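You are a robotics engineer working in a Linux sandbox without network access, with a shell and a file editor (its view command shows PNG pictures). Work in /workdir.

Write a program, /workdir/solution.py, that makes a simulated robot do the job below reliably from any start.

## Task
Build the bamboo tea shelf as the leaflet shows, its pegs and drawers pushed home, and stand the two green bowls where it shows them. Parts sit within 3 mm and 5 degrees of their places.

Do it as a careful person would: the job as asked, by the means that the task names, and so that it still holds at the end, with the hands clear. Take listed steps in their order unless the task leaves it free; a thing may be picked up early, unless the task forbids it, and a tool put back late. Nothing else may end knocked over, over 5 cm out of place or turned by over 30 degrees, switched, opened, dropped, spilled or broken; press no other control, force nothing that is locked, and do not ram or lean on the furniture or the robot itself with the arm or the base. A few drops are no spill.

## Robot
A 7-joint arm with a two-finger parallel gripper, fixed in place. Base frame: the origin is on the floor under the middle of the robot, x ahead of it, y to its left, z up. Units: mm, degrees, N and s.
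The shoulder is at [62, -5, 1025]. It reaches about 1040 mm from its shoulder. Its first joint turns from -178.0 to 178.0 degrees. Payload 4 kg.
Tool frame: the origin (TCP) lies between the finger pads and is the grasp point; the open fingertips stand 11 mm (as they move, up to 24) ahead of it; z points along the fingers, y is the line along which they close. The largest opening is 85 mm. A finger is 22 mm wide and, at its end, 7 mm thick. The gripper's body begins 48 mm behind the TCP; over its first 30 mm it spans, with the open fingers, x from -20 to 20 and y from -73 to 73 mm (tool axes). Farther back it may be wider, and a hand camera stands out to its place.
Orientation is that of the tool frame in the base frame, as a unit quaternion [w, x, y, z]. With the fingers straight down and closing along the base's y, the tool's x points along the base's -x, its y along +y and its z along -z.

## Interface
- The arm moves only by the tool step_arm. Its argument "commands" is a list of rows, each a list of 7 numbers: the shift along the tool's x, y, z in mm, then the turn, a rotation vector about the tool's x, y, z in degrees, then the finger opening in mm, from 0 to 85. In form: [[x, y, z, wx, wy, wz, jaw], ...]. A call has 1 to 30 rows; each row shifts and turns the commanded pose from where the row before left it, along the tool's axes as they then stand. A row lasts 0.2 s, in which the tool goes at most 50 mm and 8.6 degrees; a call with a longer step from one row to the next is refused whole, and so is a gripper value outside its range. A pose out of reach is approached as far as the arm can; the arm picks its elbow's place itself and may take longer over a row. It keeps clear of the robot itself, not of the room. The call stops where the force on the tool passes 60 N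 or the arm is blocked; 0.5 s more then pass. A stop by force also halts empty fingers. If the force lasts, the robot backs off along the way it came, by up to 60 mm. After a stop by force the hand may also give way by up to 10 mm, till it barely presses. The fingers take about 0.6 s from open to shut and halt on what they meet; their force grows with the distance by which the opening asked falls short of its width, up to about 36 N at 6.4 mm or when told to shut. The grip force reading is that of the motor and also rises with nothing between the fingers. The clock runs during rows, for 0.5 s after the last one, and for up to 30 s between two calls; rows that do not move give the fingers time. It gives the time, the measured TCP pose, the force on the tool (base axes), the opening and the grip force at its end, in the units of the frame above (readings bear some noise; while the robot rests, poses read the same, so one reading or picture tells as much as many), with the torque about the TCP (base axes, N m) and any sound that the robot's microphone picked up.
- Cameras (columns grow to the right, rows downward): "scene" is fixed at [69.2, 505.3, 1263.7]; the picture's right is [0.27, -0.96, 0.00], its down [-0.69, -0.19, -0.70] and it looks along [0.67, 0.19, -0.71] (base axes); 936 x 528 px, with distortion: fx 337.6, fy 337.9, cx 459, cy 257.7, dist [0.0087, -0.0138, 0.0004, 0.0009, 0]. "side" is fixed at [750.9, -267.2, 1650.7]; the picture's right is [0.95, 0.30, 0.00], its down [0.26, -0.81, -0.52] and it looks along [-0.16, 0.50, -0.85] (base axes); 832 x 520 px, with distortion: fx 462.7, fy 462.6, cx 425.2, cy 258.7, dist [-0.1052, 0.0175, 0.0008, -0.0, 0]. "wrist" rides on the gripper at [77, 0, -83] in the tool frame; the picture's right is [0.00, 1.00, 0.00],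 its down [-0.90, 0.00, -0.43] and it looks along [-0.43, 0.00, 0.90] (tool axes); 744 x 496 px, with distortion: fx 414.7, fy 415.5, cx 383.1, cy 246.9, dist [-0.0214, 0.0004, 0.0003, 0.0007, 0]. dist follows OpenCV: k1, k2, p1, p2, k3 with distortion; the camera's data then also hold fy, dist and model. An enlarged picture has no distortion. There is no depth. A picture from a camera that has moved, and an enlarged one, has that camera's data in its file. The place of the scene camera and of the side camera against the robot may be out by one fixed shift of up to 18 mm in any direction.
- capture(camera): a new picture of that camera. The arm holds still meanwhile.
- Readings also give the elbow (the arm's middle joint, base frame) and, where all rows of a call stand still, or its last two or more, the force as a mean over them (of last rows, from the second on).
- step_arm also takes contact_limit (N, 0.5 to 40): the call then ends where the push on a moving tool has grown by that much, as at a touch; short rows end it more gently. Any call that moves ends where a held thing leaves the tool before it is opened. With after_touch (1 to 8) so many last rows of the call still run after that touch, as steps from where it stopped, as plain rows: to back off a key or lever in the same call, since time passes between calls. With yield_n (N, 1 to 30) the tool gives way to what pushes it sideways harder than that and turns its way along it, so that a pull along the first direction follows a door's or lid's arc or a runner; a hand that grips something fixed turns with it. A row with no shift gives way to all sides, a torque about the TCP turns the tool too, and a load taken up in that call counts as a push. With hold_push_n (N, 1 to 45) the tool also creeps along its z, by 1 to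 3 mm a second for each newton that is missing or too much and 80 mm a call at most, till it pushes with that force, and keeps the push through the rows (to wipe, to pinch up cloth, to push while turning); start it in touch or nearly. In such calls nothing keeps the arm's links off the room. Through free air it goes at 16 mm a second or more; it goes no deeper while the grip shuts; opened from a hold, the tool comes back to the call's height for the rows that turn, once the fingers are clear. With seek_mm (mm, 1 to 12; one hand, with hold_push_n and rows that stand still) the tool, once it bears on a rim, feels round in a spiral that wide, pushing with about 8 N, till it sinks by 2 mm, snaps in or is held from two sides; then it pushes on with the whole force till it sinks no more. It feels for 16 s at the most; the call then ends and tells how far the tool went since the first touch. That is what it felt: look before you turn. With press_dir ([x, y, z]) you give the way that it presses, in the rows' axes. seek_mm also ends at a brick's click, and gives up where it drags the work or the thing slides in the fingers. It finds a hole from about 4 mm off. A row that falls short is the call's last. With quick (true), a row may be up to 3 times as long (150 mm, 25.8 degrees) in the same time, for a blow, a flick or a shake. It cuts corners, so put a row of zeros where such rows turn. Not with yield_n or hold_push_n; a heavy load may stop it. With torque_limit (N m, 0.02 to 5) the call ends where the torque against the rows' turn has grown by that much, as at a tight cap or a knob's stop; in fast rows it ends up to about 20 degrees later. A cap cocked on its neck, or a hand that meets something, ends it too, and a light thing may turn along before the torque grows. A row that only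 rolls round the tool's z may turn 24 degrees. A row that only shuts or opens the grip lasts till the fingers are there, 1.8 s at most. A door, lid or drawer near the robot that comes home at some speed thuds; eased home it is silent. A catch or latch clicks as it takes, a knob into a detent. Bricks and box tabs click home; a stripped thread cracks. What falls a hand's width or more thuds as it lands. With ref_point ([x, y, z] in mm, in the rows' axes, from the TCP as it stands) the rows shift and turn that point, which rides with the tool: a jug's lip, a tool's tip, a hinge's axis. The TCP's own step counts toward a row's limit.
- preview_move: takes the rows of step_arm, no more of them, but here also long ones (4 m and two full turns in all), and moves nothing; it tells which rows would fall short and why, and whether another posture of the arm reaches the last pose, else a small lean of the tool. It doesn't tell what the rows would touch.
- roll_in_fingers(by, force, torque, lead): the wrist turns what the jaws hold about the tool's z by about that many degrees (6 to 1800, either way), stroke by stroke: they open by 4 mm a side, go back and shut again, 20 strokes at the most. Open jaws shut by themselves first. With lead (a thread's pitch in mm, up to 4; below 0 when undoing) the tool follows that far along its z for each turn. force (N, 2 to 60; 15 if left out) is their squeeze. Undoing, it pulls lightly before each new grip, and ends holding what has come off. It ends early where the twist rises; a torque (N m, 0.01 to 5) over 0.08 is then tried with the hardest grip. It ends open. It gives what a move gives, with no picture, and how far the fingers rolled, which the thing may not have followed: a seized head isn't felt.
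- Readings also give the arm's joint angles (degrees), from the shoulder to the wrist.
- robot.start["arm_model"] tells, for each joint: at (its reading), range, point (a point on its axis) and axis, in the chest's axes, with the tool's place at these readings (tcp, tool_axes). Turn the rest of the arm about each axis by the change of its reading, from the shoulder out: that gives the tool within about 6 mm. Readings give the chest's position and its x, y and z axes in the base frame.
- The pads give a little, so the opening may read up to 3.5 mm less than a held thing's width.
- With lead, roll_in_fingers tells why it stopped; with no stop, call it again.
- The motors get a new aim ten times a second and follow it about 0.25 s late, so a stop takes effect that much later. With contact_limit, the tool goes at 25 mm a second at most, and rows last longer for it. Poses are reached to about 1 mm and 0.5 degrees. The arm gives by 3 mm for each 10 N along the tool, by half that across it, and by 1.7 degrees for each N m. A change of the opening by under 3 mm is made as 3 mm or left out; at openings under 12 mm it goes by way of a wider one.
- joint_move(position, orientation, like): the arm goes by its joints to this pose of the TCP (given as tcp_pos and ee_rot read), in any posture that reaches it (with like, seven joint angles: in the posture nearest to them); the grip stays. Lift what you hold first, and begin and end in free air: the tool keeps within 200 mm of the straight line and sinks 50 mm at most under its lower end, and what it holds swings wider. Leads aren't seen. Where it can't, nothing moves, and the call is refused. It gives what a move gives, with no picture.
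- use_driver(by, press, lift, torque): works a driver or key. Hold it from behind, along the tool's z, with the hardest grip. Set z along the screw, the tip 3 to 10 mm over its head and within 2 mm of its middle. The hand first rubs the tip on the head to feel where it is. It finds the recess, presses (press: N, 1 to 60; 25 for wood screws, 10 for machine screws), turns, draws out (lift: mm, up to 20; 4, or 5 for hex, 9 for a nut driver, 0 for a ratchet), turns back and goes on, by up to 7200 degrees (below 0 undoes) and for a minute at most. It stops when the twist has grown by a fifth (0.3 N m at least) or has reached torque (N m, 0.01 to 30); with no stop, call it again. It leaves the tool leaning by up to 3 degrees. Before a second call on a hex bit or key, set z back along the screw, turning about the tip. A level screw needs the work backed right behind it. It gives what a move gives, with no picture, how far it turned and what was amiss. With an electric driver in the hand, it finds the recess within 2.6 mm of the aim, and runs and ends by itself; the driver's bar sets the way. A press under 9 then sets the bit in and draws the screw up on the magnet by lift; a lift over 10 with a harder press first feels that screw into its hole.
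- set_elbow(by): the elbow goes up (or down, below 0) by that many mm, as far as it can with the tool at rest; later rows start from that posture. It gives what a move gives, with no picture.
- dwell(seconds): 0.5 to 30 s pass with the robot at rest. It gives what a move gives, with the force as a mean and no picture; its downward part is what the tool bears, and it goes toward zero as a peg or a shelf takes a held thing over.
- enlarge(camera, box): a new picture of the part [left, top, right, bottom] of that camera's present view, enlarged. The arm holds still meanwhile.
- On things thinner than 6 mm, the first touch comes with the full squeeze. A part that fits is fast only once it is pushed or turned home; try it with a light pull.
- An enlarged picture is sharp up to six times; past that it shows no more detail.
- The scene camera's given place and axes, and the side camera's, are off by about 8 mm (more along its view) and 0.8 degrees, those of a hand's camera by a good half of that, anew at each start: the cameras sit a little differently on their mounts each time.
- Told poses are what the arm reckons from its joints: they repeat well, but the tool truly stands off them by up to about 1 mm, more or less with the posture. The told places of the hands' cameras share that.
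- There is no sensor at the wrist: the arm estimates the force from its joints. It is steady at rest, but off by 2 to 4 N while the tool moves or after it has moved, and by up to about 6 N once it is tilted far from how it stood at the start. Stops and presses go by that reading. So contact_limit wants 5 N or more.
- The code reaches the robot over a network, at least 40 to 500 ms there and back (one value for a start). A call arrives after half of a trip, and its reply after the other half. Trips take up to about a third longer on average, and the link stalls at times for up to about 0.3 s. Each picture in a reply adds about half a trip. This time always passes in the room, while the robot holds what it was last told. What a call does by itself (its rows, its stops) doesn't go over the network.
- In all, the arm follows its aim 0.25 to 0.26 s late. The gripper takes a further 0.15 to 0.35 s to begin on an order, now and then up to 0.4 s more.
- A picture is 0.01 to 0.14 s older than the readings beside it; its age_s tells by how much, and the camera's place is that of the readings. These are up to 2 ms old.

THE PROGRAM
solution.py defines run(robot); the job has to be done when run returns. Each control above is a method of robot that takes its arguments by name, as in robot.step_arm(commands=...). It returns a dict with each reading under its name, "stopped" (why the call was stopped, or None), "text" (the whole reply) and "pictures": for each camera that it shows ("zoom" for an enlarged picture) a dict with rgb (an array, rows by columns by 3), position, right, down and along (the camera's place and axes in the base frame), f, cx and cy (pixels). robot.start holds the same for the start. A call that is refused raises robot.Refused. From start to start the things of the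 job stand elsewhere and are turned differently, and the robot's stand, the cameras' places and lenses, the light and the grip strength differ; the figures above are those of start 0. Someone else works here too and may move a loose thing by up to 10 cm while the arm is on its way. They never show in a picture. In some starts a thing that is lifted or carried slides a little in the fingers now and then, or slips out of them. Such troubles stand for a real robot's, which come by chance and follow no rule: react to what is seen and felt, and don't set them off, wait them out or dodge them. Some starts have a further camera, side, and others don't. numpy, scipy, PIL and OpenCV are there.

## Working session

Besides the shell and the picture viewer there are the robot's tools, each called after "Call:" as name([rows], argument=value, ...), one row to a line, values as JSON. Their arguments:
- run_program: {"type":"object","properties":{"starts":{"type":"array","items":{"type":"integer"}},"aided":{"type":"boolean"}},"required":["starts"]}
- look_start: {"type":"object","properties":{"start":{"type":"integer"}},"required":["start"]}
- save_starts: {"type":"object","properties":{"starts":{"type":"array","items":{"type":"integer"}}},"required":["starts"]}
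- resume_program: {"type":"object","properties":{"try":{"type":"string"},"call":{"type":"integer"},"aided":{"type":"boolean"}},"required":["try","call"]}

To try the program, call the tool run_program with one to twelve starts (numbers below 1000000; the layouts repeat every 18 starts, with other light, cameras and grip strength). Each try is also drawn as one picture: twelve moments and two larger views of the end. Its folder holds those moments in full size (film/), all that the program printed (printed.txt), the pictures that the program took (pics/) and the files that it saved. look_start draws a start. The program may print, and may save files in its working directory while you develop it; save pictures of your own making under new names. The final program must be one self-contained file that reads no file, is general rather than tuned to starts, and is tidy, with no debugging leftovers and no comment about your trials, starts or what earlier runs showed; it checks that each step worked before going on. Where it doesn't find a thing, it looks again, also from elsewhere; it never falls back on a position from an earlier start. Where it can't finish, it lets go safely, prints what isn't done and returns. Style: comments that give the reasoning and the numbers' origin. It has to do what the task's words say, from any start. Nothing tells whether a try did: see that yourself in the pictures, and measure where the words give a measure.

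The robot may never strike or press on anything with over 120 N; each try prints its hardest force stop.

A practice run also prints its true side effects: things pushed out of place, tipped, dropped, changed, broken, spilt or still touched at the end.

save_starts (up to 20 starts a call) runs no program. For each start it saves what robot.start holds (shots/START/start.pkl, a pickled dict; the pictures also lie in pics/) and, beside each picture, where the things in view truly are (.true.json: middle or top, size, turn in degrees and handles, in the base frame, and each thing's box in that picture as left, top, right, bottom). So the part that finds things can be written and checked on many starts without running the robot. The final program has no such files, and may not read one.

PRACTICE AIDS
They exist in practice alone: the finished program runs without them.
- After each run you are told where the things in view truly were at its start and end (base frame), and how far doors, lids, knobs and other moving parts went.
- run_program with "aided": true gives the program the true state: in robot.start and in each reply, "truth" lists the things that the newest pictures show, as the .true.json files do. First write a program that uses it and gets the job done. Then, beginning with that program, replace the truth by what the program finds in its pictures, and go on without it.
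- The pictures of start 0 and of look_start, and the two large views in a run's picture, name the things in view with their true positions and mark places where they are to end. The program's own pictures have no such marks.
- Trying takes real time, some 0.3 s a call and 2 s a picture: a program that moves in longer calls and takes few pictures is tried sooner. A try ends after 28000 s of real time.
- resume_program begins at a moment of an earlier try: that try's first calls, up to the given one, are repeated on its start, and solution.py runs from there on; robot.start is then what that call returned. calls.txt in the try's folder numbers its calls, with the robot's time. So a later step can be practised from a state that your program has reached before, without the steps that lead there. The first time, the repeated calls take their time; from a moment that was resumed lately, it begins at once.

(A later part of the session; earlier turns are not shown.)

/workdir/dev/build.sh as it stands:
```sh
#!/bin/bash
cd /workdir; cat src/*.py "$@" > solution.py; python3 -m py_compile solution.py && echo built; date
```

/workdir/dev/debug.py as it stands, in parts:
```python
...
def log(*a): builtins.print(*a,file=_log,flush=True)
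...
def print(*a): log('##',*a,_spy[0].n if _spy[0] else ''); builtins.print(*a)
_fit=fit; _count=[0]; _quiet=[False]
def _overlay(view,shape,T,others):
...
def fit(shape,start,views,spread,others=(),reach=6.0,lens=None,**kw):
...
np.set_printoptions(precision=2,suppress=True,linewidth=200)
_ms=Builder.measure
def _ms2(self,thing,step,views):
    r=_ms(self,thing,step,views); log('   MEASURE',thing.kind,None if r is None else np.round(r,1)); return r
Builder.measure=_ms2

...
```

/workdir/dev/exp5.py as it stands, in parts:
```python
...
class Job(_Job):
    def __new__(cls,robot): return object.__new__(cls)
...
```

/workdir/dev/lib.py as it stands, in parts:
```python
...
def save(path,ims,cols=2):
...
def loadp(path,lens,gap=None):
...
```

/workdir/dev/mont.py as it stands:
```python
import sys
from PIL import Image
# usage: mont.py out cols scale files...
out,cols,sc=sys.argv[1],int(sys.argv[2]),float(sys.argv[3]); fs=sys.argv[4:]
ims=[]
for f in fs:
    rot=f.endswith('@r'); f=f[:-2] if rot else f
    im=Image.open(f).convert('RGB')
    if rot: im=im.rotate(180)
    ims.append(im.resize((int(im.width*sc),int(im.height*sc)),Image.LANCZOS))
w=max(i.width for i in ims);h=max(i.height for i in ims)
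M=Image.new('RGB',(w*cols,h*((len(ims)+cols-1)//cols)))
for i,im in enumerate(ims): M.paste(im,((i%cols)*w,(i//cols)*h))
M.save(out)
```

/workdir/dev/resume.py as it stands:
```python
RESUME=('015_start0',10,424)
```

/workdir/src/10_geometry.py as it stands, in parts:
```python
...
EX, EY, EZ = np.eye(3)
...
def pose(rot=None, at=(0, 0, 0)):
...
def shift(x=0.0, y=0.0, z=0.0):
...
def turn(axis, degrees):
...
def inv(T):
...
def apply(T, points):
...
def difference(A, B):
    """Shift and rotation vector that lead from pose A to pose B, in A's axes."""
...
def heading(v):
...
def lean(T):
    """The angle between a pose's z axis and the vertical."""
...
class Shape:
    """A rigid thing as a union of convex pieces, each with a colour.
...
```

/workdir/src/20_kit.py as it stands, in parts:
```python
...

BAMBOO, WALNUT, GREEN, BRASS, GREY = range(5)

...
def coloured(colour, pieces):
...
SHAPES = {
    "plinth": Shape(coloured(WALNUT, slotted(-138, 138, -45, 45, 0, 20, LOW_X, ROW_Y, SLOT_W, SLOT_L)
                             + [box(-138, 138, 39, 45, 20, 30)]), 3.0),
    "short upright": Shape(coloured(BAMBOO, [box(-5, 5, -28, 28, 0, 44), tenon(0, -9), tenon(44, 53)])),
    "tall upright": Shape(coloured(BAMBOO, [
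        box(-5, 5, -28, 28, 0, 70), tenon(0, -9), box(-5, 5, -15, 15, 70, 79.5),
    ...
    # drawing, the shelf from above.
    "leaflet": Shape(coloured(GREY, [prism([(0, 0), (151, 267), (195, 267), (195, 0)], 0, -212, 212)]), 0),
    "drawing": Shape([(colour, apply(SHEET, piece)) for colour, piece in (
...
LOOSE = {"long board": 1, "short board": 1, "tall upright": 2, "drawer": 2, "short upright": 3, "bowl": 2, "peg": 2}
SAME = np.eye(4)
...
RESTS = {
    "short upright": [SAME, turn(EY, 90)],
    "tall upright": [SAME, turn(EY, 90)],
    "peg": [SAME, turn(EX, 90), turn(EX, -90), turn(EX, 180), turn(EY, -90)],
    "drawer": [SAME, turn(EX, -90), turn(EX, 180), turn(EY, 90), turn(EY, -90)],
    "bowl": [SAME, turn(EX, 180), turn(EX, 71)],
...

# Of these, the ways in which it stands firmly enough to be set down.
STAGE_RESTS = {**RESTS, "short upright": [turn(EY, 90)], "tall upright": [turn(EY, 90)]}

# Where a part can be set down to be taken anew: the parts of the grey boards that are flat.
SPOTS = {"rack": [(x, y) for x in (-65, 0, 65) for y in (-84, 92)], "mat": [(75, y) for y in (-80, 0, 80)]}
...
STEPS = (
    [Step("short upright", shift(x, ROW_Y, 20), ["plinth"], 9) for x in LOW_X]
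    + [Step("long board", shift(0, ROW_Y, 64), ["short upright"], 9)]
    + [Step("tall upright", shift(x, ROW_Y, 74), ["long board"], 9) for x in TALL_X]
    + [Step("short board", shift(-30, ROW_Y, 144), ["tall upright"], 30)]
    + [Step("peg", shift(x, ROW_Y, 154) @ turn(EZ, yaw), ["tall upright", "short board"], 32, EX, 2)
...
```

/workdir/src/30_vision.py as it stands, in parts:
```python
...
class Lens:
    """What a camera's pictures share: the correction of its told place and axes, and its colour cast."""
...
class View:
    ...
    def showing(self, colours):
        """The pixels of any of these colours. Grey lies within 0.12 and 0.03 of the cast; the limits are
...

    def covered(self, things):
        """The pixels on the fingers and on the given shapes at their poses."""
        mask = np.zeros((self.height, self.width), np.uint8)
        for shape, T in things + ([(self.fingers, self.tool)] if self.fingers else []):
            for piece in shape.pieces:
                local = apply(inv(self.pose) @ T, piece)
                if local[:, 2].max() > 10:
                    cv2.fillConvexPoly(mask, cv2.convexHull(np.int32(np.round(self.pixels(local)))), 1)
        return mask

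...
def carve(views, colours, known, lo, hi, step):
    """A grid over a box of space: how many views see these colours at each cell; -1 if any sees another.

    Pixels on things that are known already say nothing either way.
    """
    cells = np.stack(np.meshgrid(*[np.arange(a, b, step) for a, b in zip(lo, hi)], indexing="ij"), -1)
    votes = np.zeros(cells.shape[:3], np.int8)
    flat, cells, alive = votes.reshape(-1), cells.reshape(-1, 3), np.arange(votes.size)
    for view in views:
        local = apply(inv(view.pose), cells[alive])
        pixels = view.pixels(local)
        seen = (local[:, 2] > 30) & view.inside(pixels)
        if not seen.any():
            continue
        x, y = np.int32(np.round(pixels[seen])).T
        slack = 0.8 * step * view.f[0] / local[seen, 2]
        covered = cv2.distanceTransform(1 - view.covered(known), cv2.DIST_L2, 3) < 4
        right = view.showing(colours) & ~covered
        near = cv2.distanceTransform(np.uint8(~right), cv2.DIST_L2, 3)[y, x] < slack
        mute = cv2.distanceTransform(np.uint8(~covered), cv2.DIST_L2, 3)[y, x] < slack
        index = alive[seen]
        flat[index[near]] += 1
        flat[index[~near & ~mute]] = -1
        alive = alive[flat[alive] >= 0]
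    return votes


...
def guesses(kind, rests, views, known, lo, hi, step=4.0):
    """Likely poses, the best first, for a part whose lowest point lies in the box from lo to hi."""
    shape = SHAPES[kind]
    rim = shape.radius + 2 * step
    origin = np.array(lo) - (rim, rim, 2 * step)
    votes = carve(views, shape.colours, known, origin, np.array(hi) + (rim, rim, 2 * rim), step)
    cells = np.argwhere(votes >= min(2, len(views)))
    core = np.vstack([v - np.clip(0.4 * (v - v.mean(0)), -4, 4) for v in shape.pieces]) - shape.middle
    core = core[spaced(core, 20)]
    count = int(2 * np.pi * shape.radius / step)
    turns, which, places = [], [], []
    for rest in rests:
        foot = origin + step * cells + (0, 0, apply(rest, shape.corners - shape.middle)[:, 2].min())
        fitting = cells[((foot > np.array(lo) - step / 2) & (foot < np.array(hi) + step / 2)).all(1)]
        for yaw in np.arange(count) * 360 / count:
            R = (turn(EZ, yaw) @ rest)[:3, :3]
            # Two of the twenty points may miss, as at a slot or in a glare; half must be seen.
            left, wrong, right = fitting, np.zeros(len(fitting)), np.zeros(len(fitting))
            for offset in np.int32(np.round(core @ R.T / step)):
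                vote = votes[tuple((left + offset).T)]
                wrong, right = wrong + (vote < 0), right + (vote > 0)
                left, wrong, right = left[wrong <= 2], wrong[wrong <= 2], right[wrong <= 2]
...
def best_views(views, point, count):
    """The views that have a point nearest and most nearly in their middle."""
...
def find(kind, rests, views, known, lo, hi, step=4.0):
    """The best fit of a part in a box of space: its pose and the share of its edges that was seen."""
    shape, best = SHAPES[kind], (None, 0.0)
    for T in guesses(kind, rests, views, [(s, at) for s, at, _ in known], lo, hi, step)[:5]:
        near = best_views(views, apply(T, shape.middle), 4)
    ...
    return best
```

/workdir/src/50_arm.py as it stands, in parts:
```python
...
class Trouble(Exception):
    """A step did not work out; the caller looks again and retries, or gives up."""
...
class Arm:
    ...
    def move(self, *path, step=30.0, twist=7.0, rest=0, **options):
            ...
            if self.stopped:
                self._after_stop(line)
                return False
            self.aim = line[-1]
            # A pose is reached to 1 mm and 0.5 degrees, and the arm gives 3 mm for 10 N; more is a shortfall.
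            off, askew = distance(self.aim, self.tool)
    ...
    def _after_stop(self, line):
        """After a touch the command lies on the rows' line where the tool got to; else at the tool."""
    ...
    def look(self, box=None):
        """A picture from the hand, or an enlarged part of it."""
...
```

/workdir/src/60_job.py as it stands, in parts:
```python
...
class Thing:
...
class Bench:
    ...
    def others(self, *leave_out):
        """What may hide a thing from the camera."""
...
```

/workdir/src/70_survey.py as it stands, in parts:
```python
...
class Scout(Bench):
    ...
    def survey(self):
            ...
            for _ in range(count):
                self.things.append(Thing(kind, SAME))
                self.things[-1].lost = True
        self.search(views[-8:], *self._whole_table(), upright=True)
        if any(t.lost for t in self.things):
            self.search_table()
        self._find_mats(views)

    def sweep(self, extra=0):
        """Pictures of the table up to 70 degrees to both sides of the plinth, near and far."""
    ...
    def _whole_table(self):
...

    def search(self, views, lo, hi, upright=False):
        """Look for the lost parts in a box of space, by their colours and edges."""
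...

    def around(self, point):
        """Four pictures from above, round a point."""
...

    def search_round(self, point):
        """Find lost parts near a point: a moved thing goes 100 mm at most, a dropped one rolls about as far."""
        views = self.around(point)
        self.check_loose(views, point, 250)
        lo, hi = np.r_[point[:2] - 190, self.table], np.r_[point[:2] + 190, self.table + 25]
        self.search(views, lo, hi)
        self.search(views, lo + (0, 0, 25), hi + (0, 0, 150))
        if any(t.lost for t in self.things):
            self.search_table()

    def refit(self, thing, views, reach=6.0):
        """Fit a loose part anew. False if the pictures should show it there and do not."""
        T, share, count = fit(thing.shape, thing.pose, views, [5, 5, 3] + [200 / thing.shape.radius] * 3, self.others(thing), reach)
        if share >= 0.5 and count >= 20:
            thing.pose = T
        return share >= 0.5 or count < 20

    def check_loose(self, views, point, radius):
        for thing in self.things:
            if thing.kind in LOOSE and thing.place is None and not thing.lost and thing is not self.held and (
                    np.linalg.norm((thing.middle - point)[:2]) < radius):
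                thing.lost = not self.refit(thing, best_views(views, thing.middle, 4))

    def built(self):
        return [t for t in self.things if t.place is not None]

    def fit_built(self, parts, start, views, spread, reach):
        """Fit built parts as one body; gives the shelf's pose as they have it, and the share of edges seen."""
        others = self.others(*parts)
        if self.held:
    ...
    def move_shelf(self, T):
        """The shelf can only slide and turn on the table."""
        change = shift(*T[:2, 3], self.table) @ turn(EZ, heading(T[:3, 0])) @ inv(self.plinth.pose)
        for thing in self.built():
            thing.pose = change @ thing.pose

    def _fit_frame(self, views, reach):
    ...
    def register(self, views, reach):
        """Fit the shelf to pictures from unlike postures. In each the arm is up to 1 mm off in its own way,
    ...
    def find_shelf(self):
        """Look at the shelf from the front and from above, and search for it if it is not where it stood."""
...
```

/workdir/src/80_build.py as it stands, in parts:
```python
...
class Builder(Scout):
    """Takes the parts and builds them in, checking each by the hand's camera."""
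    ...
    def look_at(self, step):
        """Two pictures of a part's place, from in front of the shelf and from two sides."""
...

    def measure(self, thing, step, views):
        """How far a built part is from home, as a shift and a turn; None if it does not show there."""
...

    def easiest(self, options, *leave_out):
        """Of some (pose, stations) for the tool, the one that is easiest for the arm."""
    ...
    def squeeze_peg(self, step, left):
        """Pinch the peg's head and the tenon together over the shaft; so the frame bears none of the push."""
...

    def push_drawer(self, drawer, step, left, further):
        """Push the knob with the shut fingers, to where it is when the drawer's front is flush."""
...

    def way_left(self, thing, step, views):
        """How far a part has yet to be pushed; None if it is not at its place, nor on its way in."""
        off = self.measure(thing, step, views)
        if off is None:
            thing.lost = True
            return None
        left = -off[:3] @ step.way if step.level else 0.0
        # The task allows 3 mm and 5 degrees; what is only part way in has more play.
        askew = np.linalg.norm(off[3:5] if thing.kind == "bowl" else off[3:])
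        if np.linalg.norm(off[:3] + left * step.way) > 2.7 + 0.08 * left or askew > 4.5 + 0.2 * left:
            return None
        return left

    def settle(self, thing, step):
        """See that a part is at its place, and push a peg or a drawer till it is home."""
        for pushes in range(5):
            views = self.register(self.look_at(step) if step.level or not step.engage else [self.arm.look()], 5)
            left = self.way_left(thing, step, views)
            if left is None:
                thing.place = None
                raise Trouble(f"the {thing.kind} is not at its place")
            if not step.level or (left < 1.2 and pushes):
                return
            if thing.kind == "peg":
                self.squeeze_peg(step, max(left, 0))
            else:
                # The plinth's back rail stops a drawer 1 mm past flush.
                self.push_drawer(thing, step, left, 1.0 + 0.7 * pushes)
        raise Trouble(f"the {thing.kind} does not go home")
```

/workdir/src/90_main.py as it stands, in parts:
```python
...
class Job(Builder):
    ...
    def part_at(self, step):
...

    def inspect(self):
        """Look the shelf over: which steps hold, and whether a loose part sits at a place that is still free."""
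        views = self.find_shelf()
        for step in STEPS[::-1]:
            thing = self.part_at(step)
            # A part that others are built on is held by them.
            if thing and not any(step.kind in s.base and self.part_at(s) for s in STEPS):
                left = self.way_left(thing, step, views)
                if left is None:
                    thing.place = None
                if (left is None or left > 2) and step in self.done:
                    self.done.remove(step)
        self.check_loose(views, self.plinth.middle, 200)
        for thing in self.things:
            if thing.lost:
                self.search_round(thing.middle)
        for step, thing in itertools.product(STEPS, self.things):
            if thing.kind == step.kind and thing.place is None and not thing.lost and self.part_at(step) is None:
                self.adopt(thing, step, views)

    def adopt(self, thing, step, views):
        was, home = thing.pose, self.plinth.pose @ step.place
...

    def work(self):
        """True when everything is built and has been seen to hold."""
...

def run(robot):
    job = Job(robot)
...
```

View /workdir/runs/018_start0/film.png

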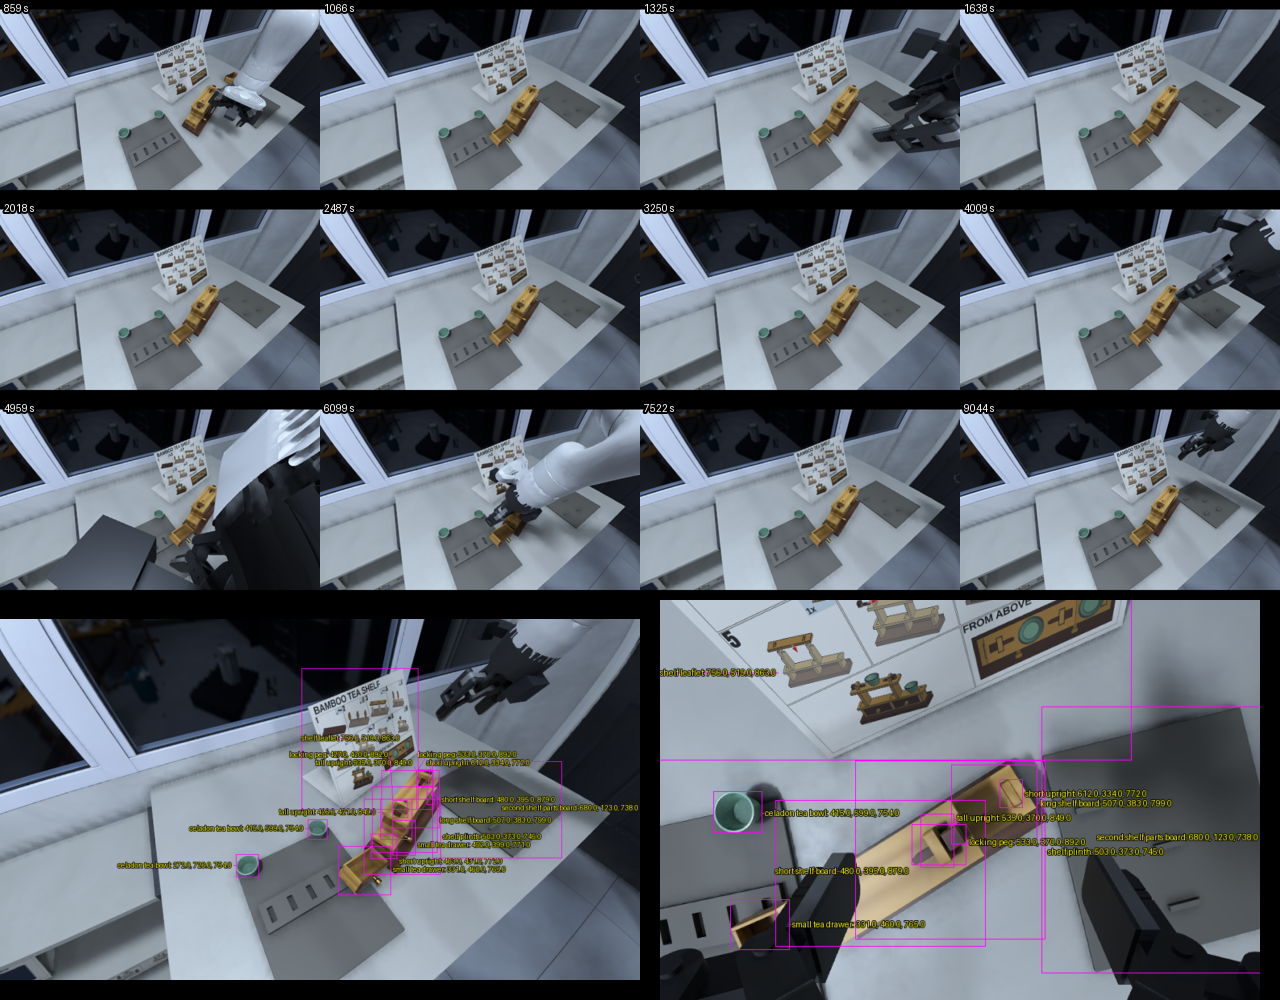

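```bash
cd /workdir && grep -E "fit0(1[0-9]|2[0-9]|3[0-9]|4[0-9]|5[0-9]|6[0-9]|7[0-9]|8[0-9]) " runs/018_start0/log.txt | grep -E "measure" | awk '$(NF-4)>0.5' | cut -c1-150; python3 dev/mont.py /tmp/m.png 2 1 runs/018_start0/fits/010.jpg runs/018_start0/fits/043.jpg runs/018_start0/fits/044.jpg runs/018_start0/fits/073.jpg; du -sh runs/018_start0
```

```text
   fit011 measure drawer at [455.  405.6 748.9] moved [ 1.1 -0.2 -1.4 -0.5  0.  -0.1] share 0.83 n 226 pic 469
   fit012 measure drawer at [454.  404.7 750.4] moved [0.6 3.6 0.1 4.2 0.8 0.4] share 0.64 n 344 pic 469
   fit023 measure peg at [539.9 366.  881.5] moved [-2.1  0.3 -2.7  0.3 -0.2 -0.1] share 0.82 n 394 pic 469
   fit024 measure peg at [539.9 365.9 881.5] moved [ 2.9  0.4 -2.7  0.5 -0.2 -0.2] share 0.82 n 391 pic 469
   fit030 measure peg at [417.9 422.6 881.8] moved [-2.2 -0.5 -2.3 -0.7 -1.5  1.9] share 0.77 n 277 pic 469
   fit031 measure peg at [417.7 422.7 881.7] moved [ 2.7 -0.5 -2.5 -0.8 -1.3  2. ] share 0.79 n 275 pic 469
   fit032 measure peg at [413.8 424.8 883.5] moved [ 3.2 -0.2 -0.7  2.   1.1  1.3] share 0.51 n 292 pic 469
   fit044 measure peg at [417.7 423.4 879.5] moved [-2.7 -0.6 -4.5 -0.3  0.3  1.7] share 0.73 n 236 pic 536
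   fit045 measure peg at [416.7 423.5 881. ] moved [ 1.3 -0.9 -3.   0.3  0.9  1.4] share 0.59 n 273 pic 536
   fit054 measure drawer at [454.6 406.3 749.8] moved [ 0.7 -0.5 -0.4  0.9 -0.9  0.2] share 0.70 n 263 pic 547
   fit055 measure drawer at [454.4 404.4 750.9] moved [1.3 2.8 0.7 5.  0.4 0.1] share 0.51 n 402 pic 547
   fit066 measure peg at [539.  366.2 879.4] moved [-0.9  1.  -4.3 -0.4  0.1 -0.1] share 0.57 n 355 pic 547
   fit073 measure short_board at [479.1 394.5 867.3] moved [ 0.2 -0.8 -6.4  1.2  0.9  0.6] share 0.60 n 373 pic 547
   fit074 measure tall_upright at [533.6 370.  798. ] moved [-0.6  0.2 -6.  -0.2  0.3 -0.8] share 0.75 n 211 pic 547
586M	runs/018_start0
```

View /tmp/m.png

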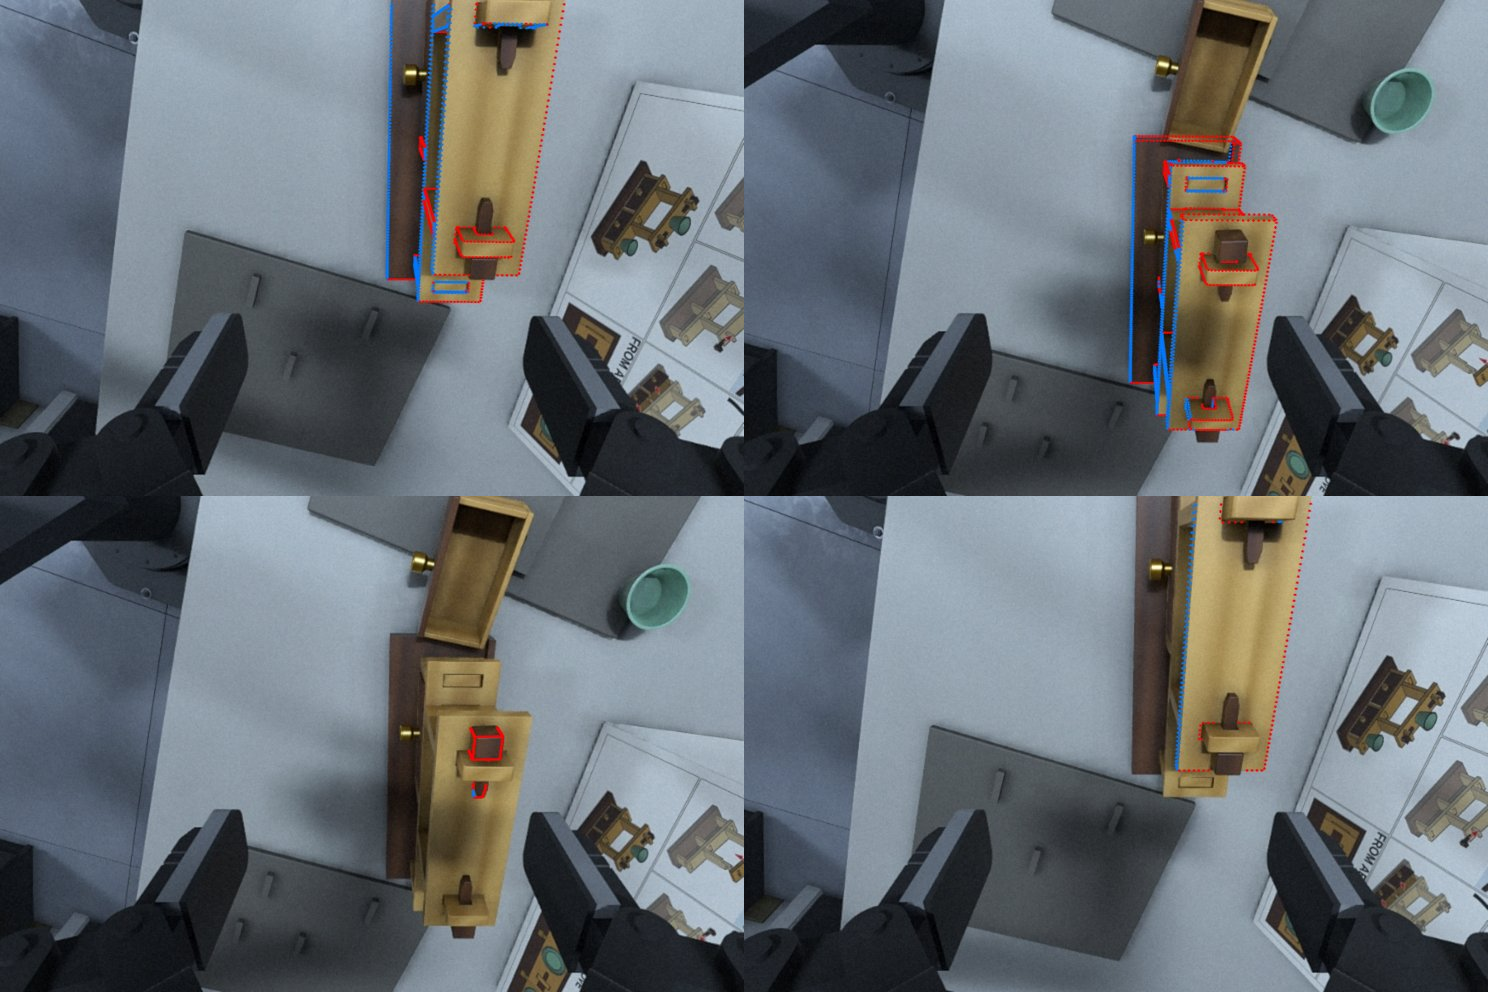

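```bash
cd /workdir && python3 - <<'EOF'
def sub(path, a, b):
    s=open(path).read(); assert s.count(a)==1, (path,a,s.count(a)); open(path,'w').write(s.replace(a,b))
sub('src/70_survey.py','''        change = shift(*T[:2, 3], self.table) @ turn(EZ, heading(T[:3, 0])) @ inv(self.plinth.pose)
        for thing in self.built():
            thing.pose = change @ thing.pose
''','''        back, now = np.linalg.inv(self.plinth.pose), shift(*T[:2, 3], self.table) @ turn(EZ, heading(T[:3, 0]))
        for thing in self.built():
            thing.pose = now @ back @ thing.pose
''')
sub('dev/debug.py','''            s.n+=1
''','''            s.n+=1
            if s.n>BUDGET or _time.time()-_t0>2400: raise SystemError('budget')
''')
sub('dev/debug.py','_fit=fit;','BUDGET=1300; _fit=fit;')
EOF
ls runs/018_start0/*.pkl | head -5; ls runs/018_start0/pics | grep png | sed -n 1,60p | tr '\n' ' '; grep -n capture runs/018_start0/calls.txt | sed -n '1,3p'; grep capture runs/018_start0/moves.txt | cut -d' ' -f1 | head -30 | tr '\n' ' '
```

```text
runs/018_start0/state0.pkl
runs/018_start0/state10.pkl
runs/018_start0/state4.pkl
runs/018_start0/state7.pkl
runs/018_start0/state_i1098.pkl
1000_wrist.png 1003_wrist.png 1006_wrist.png 1009_wrist.png 1012_wrist.png 1015_wrist.png 1018_wrist.png 1021_wrist.png 1024_wrist.png 1027_wrist.png 1031_wrist.png 1034_wrist.png 1037_wrist.png 1040_wrist.png 1043_wrist.png 1046_wrist.png 1049_wrist.png 1052_wrist.png 1055_wrist.png 1058_wrist.png 1061_wrist.png 1064_wrist.png 1067_wrist.png 1070_wrist.png 1073_wrist.png 1076_wrist.png 1079_wrist.png 1082_wrist.png 1085_wrist.png 1089_wrist.png 1092_wrist.png 1095_wrist.png 1098_wrist.png 1101_wrist.png 1104_wrist.png 1107_wrist.png 1110_wrist.png 1113_wrist.png 1116_wrist.png 1119_wrist.png 1122_wrist.png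 1125_wrist.png 1128_wrist.png 1131_wrist.png 1134_wrist.png 1137_wrist.png 1140_wrist.png 1143_wrist.png 1146_wrist.png 1150_wrist.png 1153_wrist.png 1156_wrist.png 1159_wrist.png 1162_wrist.png 1165_wrist.png 1168_wrist.png 1172_wrist.png 1175_wrist.png 1178_wrist.png 1181_wrist.png 3:3 6.8 s capture
6:6 10.9 s capture
9:9 15.7 s capture
428 431 435 441 448 451 455 463 466 469 472 475 478 481 484 487 490 493 496 499 502 505 508 511 514 517 520 523 526 529 
```

```bash
cd /workdir && cat >> dev/lib.py <<'EOF'
def pics_by_call(D):
    """call number -> picture path, for the calls that this run made itself"""
    W=sorted((f[:-4] for f in os.listdir(D+'pics') if f.endswith(('wrist.png','zoom.png'))),key=lambda f:int(f.split('_')[0]))
    calls=[int(l.split()[0]) for l in open(D+'moves.txt') if l.split()[1] in('capture','enlarge')]
    return dict(zip(calls[::-1],[D+'pics/'+w for w in W[::-1]]))
class Dummy: pass
def bench_from(path,cls=None):
    d=pickle.load(open(path,'rb')); B=object.__new__(cls or Job); B.arm=Dummy(); B.arm.lens=Lens(); B.arm.kinematics=object.__new__(Kinematics); B.arm.kinematics.__dict__.update(d['kin'])
    B.arm.lens.fix,B.arm.lens.cast,B.table,B.arm.aim,B.arm.jaw,B.arm.gap=d['fix'],d['cast'],d['table'],d['aim'],d['jaw'],85
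    B.things=[];B.held=None;B.failed=[];B.done=[]
    for kind,T,place,lost in d['things']:
        t=Thing(kind,pose(Rotation.from_matrix(T[:3,:3]).as_matrix(),T[:3,3])); t.lost=lost
        if place is not None: t.place=SAME if kind=='plinth' else next(s.place for s in STEPS if s.kind==kind and np.allclose(s.place,place))
        B.things.append(t)
    B.plinth=B.things[0]; return B
EOF
cat > /tmp/t1.py <<'EOF'
exec(open('/workdir/dev/lib.py').read())
import time
D='/workdir/runs/018_start0/'; P=pics_by_call(D); B=bench_from(D+'state_i460.pkl')
th=[t for t in B.things if t.lost][0]; print(th.middle)
views=[loadp(P[c],B.arm.lens,85) for c in (472,475,478,481)]
save('/tmp/m.png',[np.where((v.showing(th.shape.colours)&~(cv2.dilate(v.covered([(s,a) for s,a,_ in B.others()]),np.ones((7,7)))>0))[...,None],v.rgb//2+np.uint8([120,0,0]),v.rgb) for v in views])
p=th.middle; lo,hi=np.r_[p[:2]-190,B.table],np.r_[p[:2]+190,B.table+25]
for name,rests in [('level',RESTS['drawer'])]+[((a,b),[turn((np.cos(np.radians(a)),np.sin(np.radians(a)),0),b)@r for r in RESTS['drawer']]) for b in (15,) for a in (0,90,180,270)]:
    t0=time.time(); T,s=find('drawer',rests,views,B.others(),lo,hi); print(name,None if T is None else (apply(T,th.shape.middle),round(lean(T))),round(s,2),round(time.time()-t0,1))
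EOF
timeout 500 python3 /tmp/t1.py
```

```text
[373.75 423.79 967.72]
level (array([336.3 , 461.66, 782.8 ]), 88) 0.45 2.9
(0, 15) (array([331.62, 457.3 , 770.55]), 10) 0.42 2.9
(90, 15) (array([330.3 , 459.49, 764.18]), 16) 0.85 2.9
(180, 15) (array([329.84, 458.36, 762.74]), 172) 0.54 2.9
(270, 15) (array([341.73, 465.07, 776.02]), 92) 0.5 2.4
```

View /tmp/m.png

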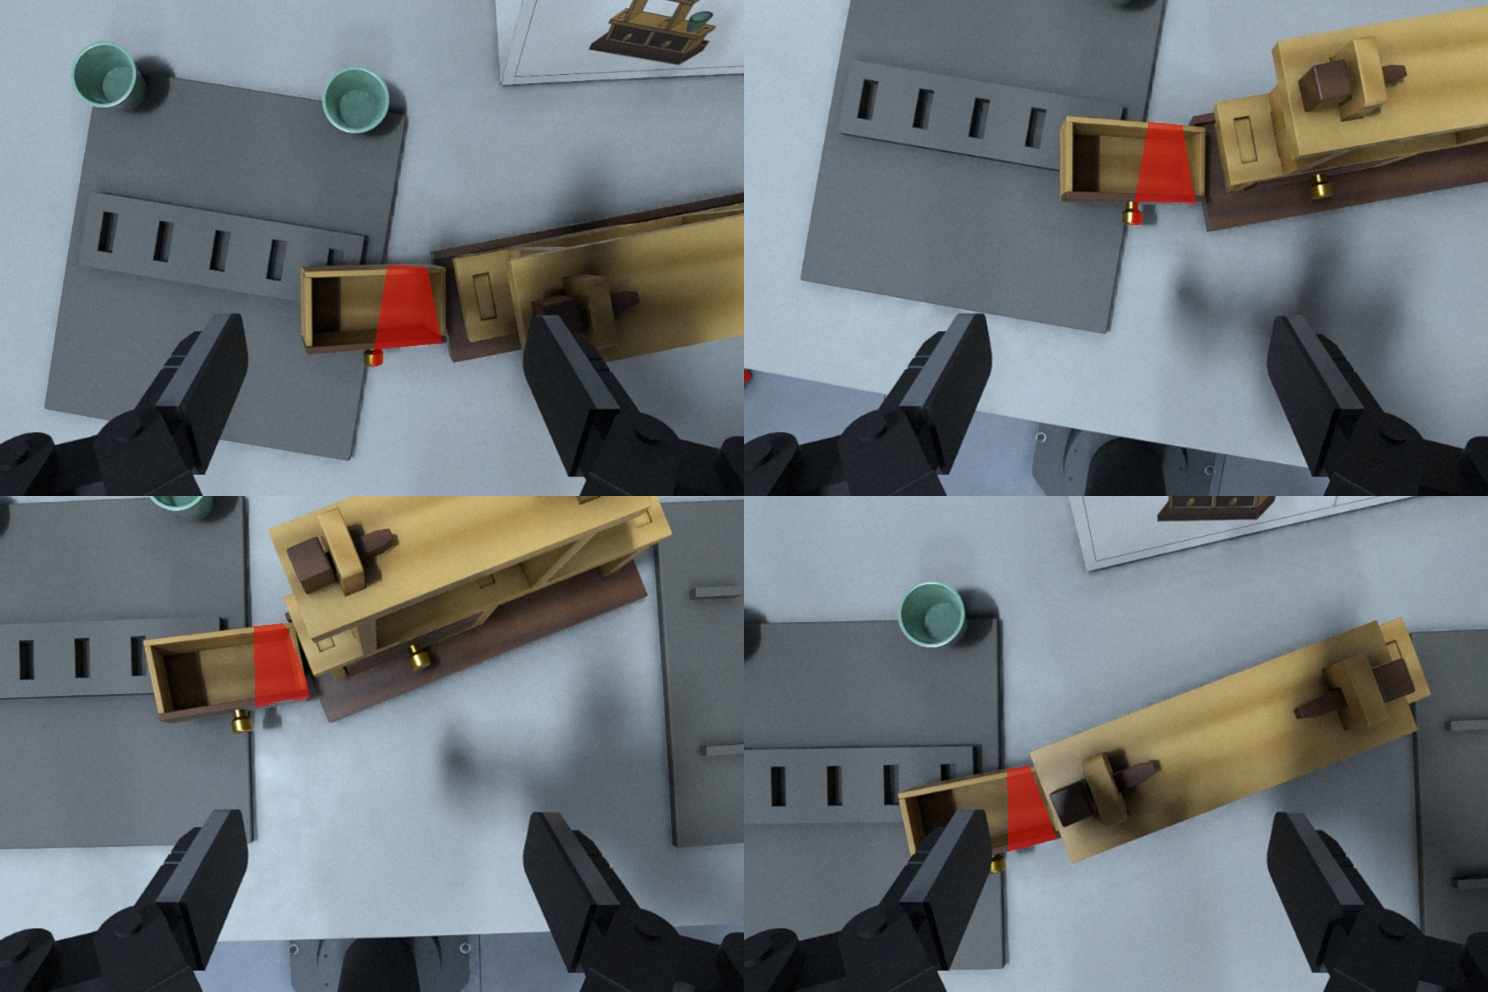

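```bash
cd /workdir && python3 - <<'EOF'
def sub(path, a, b):
    s=open(path).read(); assert s.count(a)==1, (path,a,s.count(a)); open(path,'w').write(s.replace(a,b))
K='src/20_kit.py'; V='src/30_vision.py'; S='src/70_survey.py'; M='src/90_main.py'
sub(K,'BAMBOO, WALNUT, GREEN, BRASS, GREY = range(5)','BAMBOO, WALNUT, GREEN, BRASS, GREY, PRINT = range(6)')
sub(K,'"leaflet": Shape(coloured(GREY,','"leaflet": Shape(coloured(PRINT,')
sub(K,'''# Of these, the ways''','''# A fallen part may also lean on something.
TILTS = [turn(axis, angle) for angle in (15, -15, 35, -35) for axis in (EX, EY)]

# Of these, the ways''')
s=open(K).read()
a=s.index('# A fallen part may also lean'); b=s.index('# Of these, the ways'); c=s.index('# Where a part can be set down to be taken')
s=s[:a]+s[b:c]+s[a:b]+s[c:]; open(K,'w').write(s)
sub(V,'''    def covered(self, things):
        """The pixels on the fingers and on the given shapes at their poses."""
        mask = np.zeros((self.height, self.width), np.uint8)
        for shape, T in things + ([(self.fingers, self.tool)] if self.fingers else []):
            for piece in shape.pieces:
                local = apply(inv(self.pose) @ T, piece)
                if local[:, 2].max() > 10:
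''','''    def covered(self, things, colours=None):
        """The pixels on the fingers and on the given shapes at their poses, or on their pieces of some colours."""
        mask = np.zeros((self.height, self.width), np.uint8)
        for shape, T in things + ([(self.fingers, self.tool)] if self.fingers else []):
            for colour, piece in zip(shape.colours, shape.pieces):
                local = apply(inv(self.pose) @ T, piece)
                if local[:, 2].max() > 10 and (colours is None or colour in colours):
''')
sub(V,'''    Pixels on things that are known already say nothing either way.
''','''    A thing that is known already may hide a cell, and its own colours say nothing.
''')
sub(V,'''        covered = cv2.distanceTransform(1 - view.covered(known), cv2.DIST_L2, 3) < 4
        right = view.showing(colours) & ~covered
''','''        covered, alike = (cv2.distanceTransform(1 - view.covered(known, some), cv2.DIST_L2, 3) < 4
                          for some in (None, colours + [PRINT]))
        right = view.showing(colours) & ~alike
''')
sub(V,'''    for T in guesses(kind, rests, views, [(s, at) for s, at, _ in known], lo, hi, step)[:5]:''',
'''    # The flat grey boards hide nothing.
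    for T in guesses(kind, rests, views, [(s, at) for s, at, _ in known if GREY not in s.colours], lo, hi, step)[:5]:''')
s=open(S).read()
a=s.index('    def search(self, views'); b=s.index('    def around(self'); c=s.index('    def search_round(self'); d=s.index('    def refit(self')
s=s[:a]+s[b:c]+'''    def search_round(self, point):
        """Find lost parts near a point: a moved thing goes 100 mm at most, a dropped one rolls about as far."""
        views = self.around(point)
        self.check_loose(views, point, 250)
        lo, hi = np.r_[point[:2] - 190, self.table], np.r_[point[:2] + 190, self.table]
        for thing in self.things:
            if not thing.lost:
                continue
            best = None, 0.5
            # It lies on the table or a grey board, or else on the shelf. A wrong way up fits about half
            # the edges and the right way three quarters or more.
            for tilt, (low, high) in itertools.product([SAME] + TILTS, ((0, 25), (25, 165))):
                rests = [tilt @ rest for rest in RESTS.get(thing.kind, [SAME])]
                if best[1] < 0.72:
                    best = max(best, find(thing.kind, rests, views, self.others(), lo + low * EZ, hi + high * EZ), key=lambda f: f[1])
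            if best[0] is not None:
                thing.pose, thing.lost = best[0], False

    def search_table(self, thing):
        """Look over the whole table for a lost part, and closely at what may be it."""
        for extra in (0, 0.5):
            if thing.lost:
                views = self.sweep(extra)
                self.check_loose(views, self.plinth.middle, 2000)
                T, _ = find(thing.kind, RESTS.get(thing.kind, [SAME]), views, self.others(), *self._whole_table())
                if T is not None:
                    self.search_round(apply(T, thing.shape.middle))

'''+s[d:]
open(S,'w').write(s)
sub(S,'''                self.things.append(Thing(kind, SAME))
                self.things[-1].lost = True
        self.search(views[-8:], *self._whole_table(), upright=True)
        if any(t.lost for t in self.things):
            self.search_table()
''','''                T, share = find(kind, [SAME], views[-8:], self.others(), *self._whole_table())
                self.things.append(Thing(kind, self.plinth.pose if T is None else T))
                self.things[-1].lost = share < 0.5
        for thing in self.things:
            self.search_table(thing)
''')
s=open(M).read()
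a=s.index('    def inspect(self):'); b=s.index('    def adopt(self')
s=s[:a]+'''    def inspect(self):
        """Look the shelf over: which steps want a closer look, where lost parts are, and whether a loose
        part sits at a place that is still free."""
        views = self.find_shelf()
        for step in list(self.done):
            # A part that others are built on is held by them.
            if not any(step.kind in s.base and self.part_at(s) for s in STEPS):
                left = self.way_left(self.part_at(step), step, views)
                if left is None or left > 2:
                    self.done.remove(step)
        self.check_loose(views, self.plinth.middle, 200)
        self.adopt(views)
        for thing in self.things:
            if thing.lost:
                self.search_round(thing.middle)
                self.search_table(thing)
        self.adopt(views)

'''+s[b:]
a=s.index('    def adopt(self'); b=s.index('    def work(self')
s=s[:a]+'''    def adopt(self, views):
        """A part that slipped just over its place may have dropped in."""
        for step, thing in itertools.product(STEPS, self.things):
            if thing.kind == step.kind and thing.place is None and self.part_at(step) is None:
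                away = thing.middle - apply(self.plinth.pose @ step.place, thing.shape.middle)
                if np.linalg.norm(away) < (60 if thing.lost else 5 + step.level * step.engage):
                    if self.way_left(thing, step, views) is not None:
                        thing.place, thing.lost = step.place, False

'''+s[b:]
open(M,'w').write(s)
B='src/80_build.py'
s=open(B).read()
a=s.index('    def measure(self'); b=s.index('    def easiest(self')
s=s[:a]+'''    def way_left(self, thing, step, views):
        """How far a part has yet to be pushed; None if it does not show at its place, nor on its way in."""
        home = self.plinth.pose @ step.place
        starts = [home @ shift(*(-by * step.way)) for by in (np.arange(0, step.engage - 5, 5) if step.level else [0])]
        fits = [fit(thing.shape, T, views, [2, 2, 1, 1.5, 1.5, 2], self.others(thing), 3.5) for T in starts]
        T, share, count = max(fits, key=lambda f: f[1] * f[2] / (f[2] + 10))
        off = difference(home, T)
        left = -off[:3] @ step.way if step.level else 0.0
        askew = np.linalg.norm(off[3:5] if thing.kind == "bowl" else off[3:])
        # The task allows 3 mm and 5 degrees; what is only part way in has more play.
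        if share < 0.5 or np.linalg.norm(off[:3] + left * step.way) > 2.7 + 0.08 * left or askew > 4.5 + 0.2 * left:
            return None
        thing.pose = T
        return left

'''+s[b:]
a=s.index('    def way_left(self',s.index('def push_drawer'))
s=s[:a]+'''    def settle(self, thing, step):
        """See that a part is at its place, and push a peg or a drawer till it is home."""
        for pushes in range(5):
            left = self.way_left(thing, step, self.register([self.arm.look()], 5)) if step.engage and not step.level else None
            if left is None:
                left = self.way_left(thing, step, self.register(self.look_at(step), 5))
            if left is None:
                thing.place = None
                raise Trouble(f"the {thing.kind} is not at its place")
            if not step.level or (left < 1.2 and pushes):
                return
            if thing.kind == "peg":
                self.squeeze_peg(step, max(left, 0))
            else:
                # The plinth's back rail stops a drawer 1 mm past flush.
                self.push_drawer(thing, step, left, 1.0 + 0.7 * pushes)
        raise Trouble(f"the {thing.kind} does not go home")
'''
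open(B,'w').write(s)
sub('src/50_arm.py','''                self._after_stop(line)
''','''                self._after_stop(line)
                if "left the tool" in self.stopped:
                    raise Trouble("the part left the fingers")
''')
s=open('dev/debug.py').read()
s=s.replace("_ms=Builder.measure","_ms=Builder.way_left").replace("Builder.measure=_ms2","Builder.way_left=_ms2").replace("None if r is None else np.round(r,1))","None if r is None else np.round(difference(self.plinth.pose@step.place,thing.pose),1))")
open('dev/debug.py','w').write(s)
s=open('dev/exp5.py').read()
a=s.index('    def search(self'); b=s.index('def run(robot)')
s=s[:a]+'''    def search_round(self,point):
        l=[t for t in self.things if t.lost]; super().search_round(point)
        log('  SEARCH',self.arm.robot.n,[(t.kind,None if t.lost else (np.round(t.middle),round(lean(t.pose)))) for t in l])
'''+s[b:]
open('dev/exp5.py','w').write(s)
EOF
timeout 200 python3 /tmp/t1.py; cat dev/t_find.py
```

```text
[373.75 423.79 967.72]
level (array([330.11, 459.77, 763.51]), 165) 0.86 3.4
(0, 15) (array([330.3 , 459.5 , 764.18]), 16) 0.85 2.7
(90, 15) (array([330.29, 459.49, 764.19]), 16) 0.85 2.5
(180, 15) (array([330.58, 459.51, 762.28]), 174) 0.6 2.7
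(270, 15) (array([330.11, 459.77, 763.52]), 165) 0.86 2.5
exec(open('/workdir/dev/lib.py').read())
import time
def err(kind,T,truth):
    c=apply(T,SHAPES[kind].middle)
    k,G,tilt=min(true_things(truth),key=lambda t:np.linalg.norm(apply(t[1],SHAPES[t[0]].middle)-c))
    yaw=min(abs(wrap(heading((T@w)[:3,0])-heading(G[:3,0]))) for w in TWINS.get(kind,[SAME]))
    d=np.linalg.norm(apply(G,SHAPES[k].middle)-c)
    return f"{'' if k==kind and d<6 else '!!!'+k}{d:.1f}mm/{0 if kind=='bowl' else yaw:.0f}/t{min(lean(T),180-lean(T)):.0f}({tilt})"
for s in ([int(a) for a in sys.argv[1:]] or STARTS):
    V,P,truth=survey(s); V[0].lens.balance(V[3:11]); t0=time.time(); z=P[2,3]
    known=[(SHAPES['plinth'],P,1.0)]; lo=np.r_[np.maximum(P[:2,3]-620,(-50,-900)),z]; hi=np.r_[np.minimum(P[:2,3]+620,1000),z+18]
    F,sh=find('drawing',[SAME],V[1:11],known,lo+(0,0,15),hi)
    t=[t for t in truth if t['name']=='shelf leaflet'][0]
    T=shift(*t['centre'])@turn(EZ,t['yaw'])@shift(0,-t['size'][1]/2,-t['size'][2]/2)
    print(s,None if F is None else difference(T,F),round(sh,2),round(time.time()-t0,1))
    known.append((SHAPES['leaflet'],T,-1.0))
    for kind,n in LOOSE.items():
        for _ in range(n):
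            t0=time.time(); T,sh=find(kind,[SAME],V[1:11],known,lo,hi)
            print(f"  {kind[:9]} {sh:.2f} {err(kind,T,truth) if T is not None else None} {time.time()-t0:.0f}s",end=';')
            if T is not None: known.append((SHAPES[kind],T,1.0))
    print()
```

```bash
cd /workdir && python3 - <<'EOF'
V='src/30_vision.py'
s=open(V).read()
a=s.index('    shape, best = SHAPES[kind], (None, 0.0)')
s=s[:a]+'''    shape = SHAPES[kind]

    def fitted(T):
        near = best_views(views, apply(T, shape.middle), 4)
        T, share, count = fit(shape, T, near, [2 * step] * 3 + [400 / shape.radius] * 3, known, 1.5 * step)
        return T, share * count / (count + 10), (share - 0.5) * count

    # The flat grey boards hide nothing.
    starts = guesses(kind, rests, views, [(s, at) for s, at, _ in known if GREY not in s.colours], lo, hi, step)[:5]
    best = max(map(fitted, starts), key=lambda f: f[1], default=(None, 0.0))
    if best[1] > 0.4 and kind in LOOSE:
        # Turned over or end for end, a part has much the same outline; the right way explains more edges.
        flips = [best[0] @ shift(*shape.middle) @ turn(axis, 180) @ shift(*-shape.middle) for axis in (EX, EY, EZ)]
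        flips = [T for T in flips if max((T[2, :3] @ rest[2, :3] for rest in rests)) > 0.7]
        best = max([best] + [fitted(T) for T in flips], key=lambda f: f[2] * (1.03 if f is best else 1))
    return best[:2]
'''
open(V,'w').write(s)
EOF
timeout 200 python3 /tmp/t1.py; timeout 550 python3 dev/t_find.py 0 8 13 17
```

```text
[373.75 423.79 967.72]
level (array([330.3 , 459.5 , 764.18]), 16) 0.85 3.9
(0, 15) (array([330.3 , 459.5 , 764.18]), 16) 0.85 3.4
(90, 15) (array([330.29, 459.49, 764.19]), 16) 0.85 3.2
(180, 15) (array([330.29, 459.5 , 764.18]), 16) 0.85 3.1
(270, 15) (array([330.3 , 459.49, 764.19]), 16) 0.85 3.5
0 [-0.6  -2.69  2.69 -0.23 -0.13 -0.34] 0.98 9.9
  long boar 0.94 1.2mm/0/t0(0) 15s;  short boa 0.82 1.8mm/0/t1(0) 8s;  tall upri 0.89 1.7mm/0/t0(0) 4s;  tall upri 0.92 1.1mm/0/t0(0) 5s;  drawer 0.87 2.0mm/0/t0(0) 4s;  drawer 0.79 1.6mm/0/t9(10) 4s;  short upr 0.86 0.9mm/0/t0(0) 3s;  short upr 0.84 1.8mm/1/t1(0) 3s;  short upr 0.83 1.3mm/1/t0(0) 3s;  bowl 0.75 1.0mm/0/t2(0) 3s;  bowl 0.67 1.1mm/0/t2(0) 2s;  peg 0.89 2.2mm/0/t1(0) 2s;  peg 0.87 1.7mm/0/t1(0) 3s;
8 [-2.09 -2.92  1.97 -0.47  0.64  0.89] 0.73 7.5
  long boar 0.65 4.1mm/0/t1(0) 12s;  short boa 0.48 3.3mm/0/t1(0) 8s;  tall upri 0.55 4.4mm/0/t1(0) 4s;  tall upri 0.51 3.6mm/4/t1(0) 4s;  drawer 0.64 4.8mm/1/t1(0) 5s;  drawer 0.51 !!!drawer18.4mm/179/t3(0) 5s;  short upr 0.60 3.3mm/1/t1(0) 3s;  short upr 0.47 3.3mm/1/t2(0) 2s;  short upr 0.44 2.0mm/4/t4(0) 3s;  bowl 0.60 !!!bowl7.5mm/0/t3(0) 2s;  bowl 0.53 5.0mm/0/t3(0) 2s;  peg 0.59 1.8mm/1/t2(0) 2s;  peg 0.41 1.4mm/5/t16(0) 2s;
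13 [ 1.37 -0.03  3.79 -1.16 -0.14 -0.49] 0.65 7.5
  long boar 0.64 1.7mm/0/t1(0) 12s;  short boa 0.63 1.1mm/0/t1(0) 6s;  tall upri 0.84 2.3mm/0/t1(0) 4s;  tall upri 0.79 2.0mm/0/t1(0) 4s;  drawer 0.56 2.3mm/1/t9(8) 4s;  drawer 0.47 1.3mm/0/t0(0) 4s;  short upr 0.76 3.9mm/0/t0(0) 3s;  short upr 0.72 2.4mm/1/t1(0) 2s;  short upr 0.68 2.4mm/2/t2(0) 3s;  bowl 0.59 4.6mm/0/t8(0) 3s;  bowl 0.45 !!!bowl9.1mm/0/t9(26) 3s;  peg 0.89 4.6mm/2/t2(0) 2s;  peg 0.76 2.4mm/1/t0(0) 2s;
17 [ 7.78  0.03  2.18 -0.24 -1.14 -0.04] 0.85 6.8
  long boar 0.95 1.0mm/0/t0(0) 12s;  short boa 0.89 1.1mm/0/t0(0) 7s;  tall upri 0.85 1.2mm/0/t0(0) 4s;  tall upri 0.94 0.9mm/0/t0(0) 4s;  drawer 0.87 1.4mm/0/t9(10) 5s;  drawer 0.84 0.4mm/0/t5(5) 4s;  short upr 0.88 0.6mm/0/t1(0) 3s;  short upr 0.83 0.2mm/0/t1(0) 3s;  short upr 0.79 0.8mm/0/t1(0) 3s;  bowl 0.87 1.3mm/0/t2(0) 2s;  bowl 0.77 0.8mm/0/t1(0) 3s;  peg 0.88 0.9mm/0/t0(0) 3s;  peg 0.87 0.8mm/0/t1(0) 2s;
```

```bash
cd /workdir && mkdir -p keep/018 && for c in 1; do python3 - <<'EOF'
exec(open('/workdir/dev/lib.py').read())
import shutil
D='/workdir/runs/018_start0/'; P=pics_by_call(D)
for c,p in P.items():
    if c>540:
        for e in ('.png','.json'): os.truncate(p+e,0)
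shutil.rmtree(D+'fits')
EOF
done; rmdir keep/018 keep; echo "RESUME=None" > dev/resume.py; dev/build.sh dev/debug.py dev/resume.py dev/exp5.py
```

```text
built
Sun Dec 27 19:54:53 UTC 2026
```

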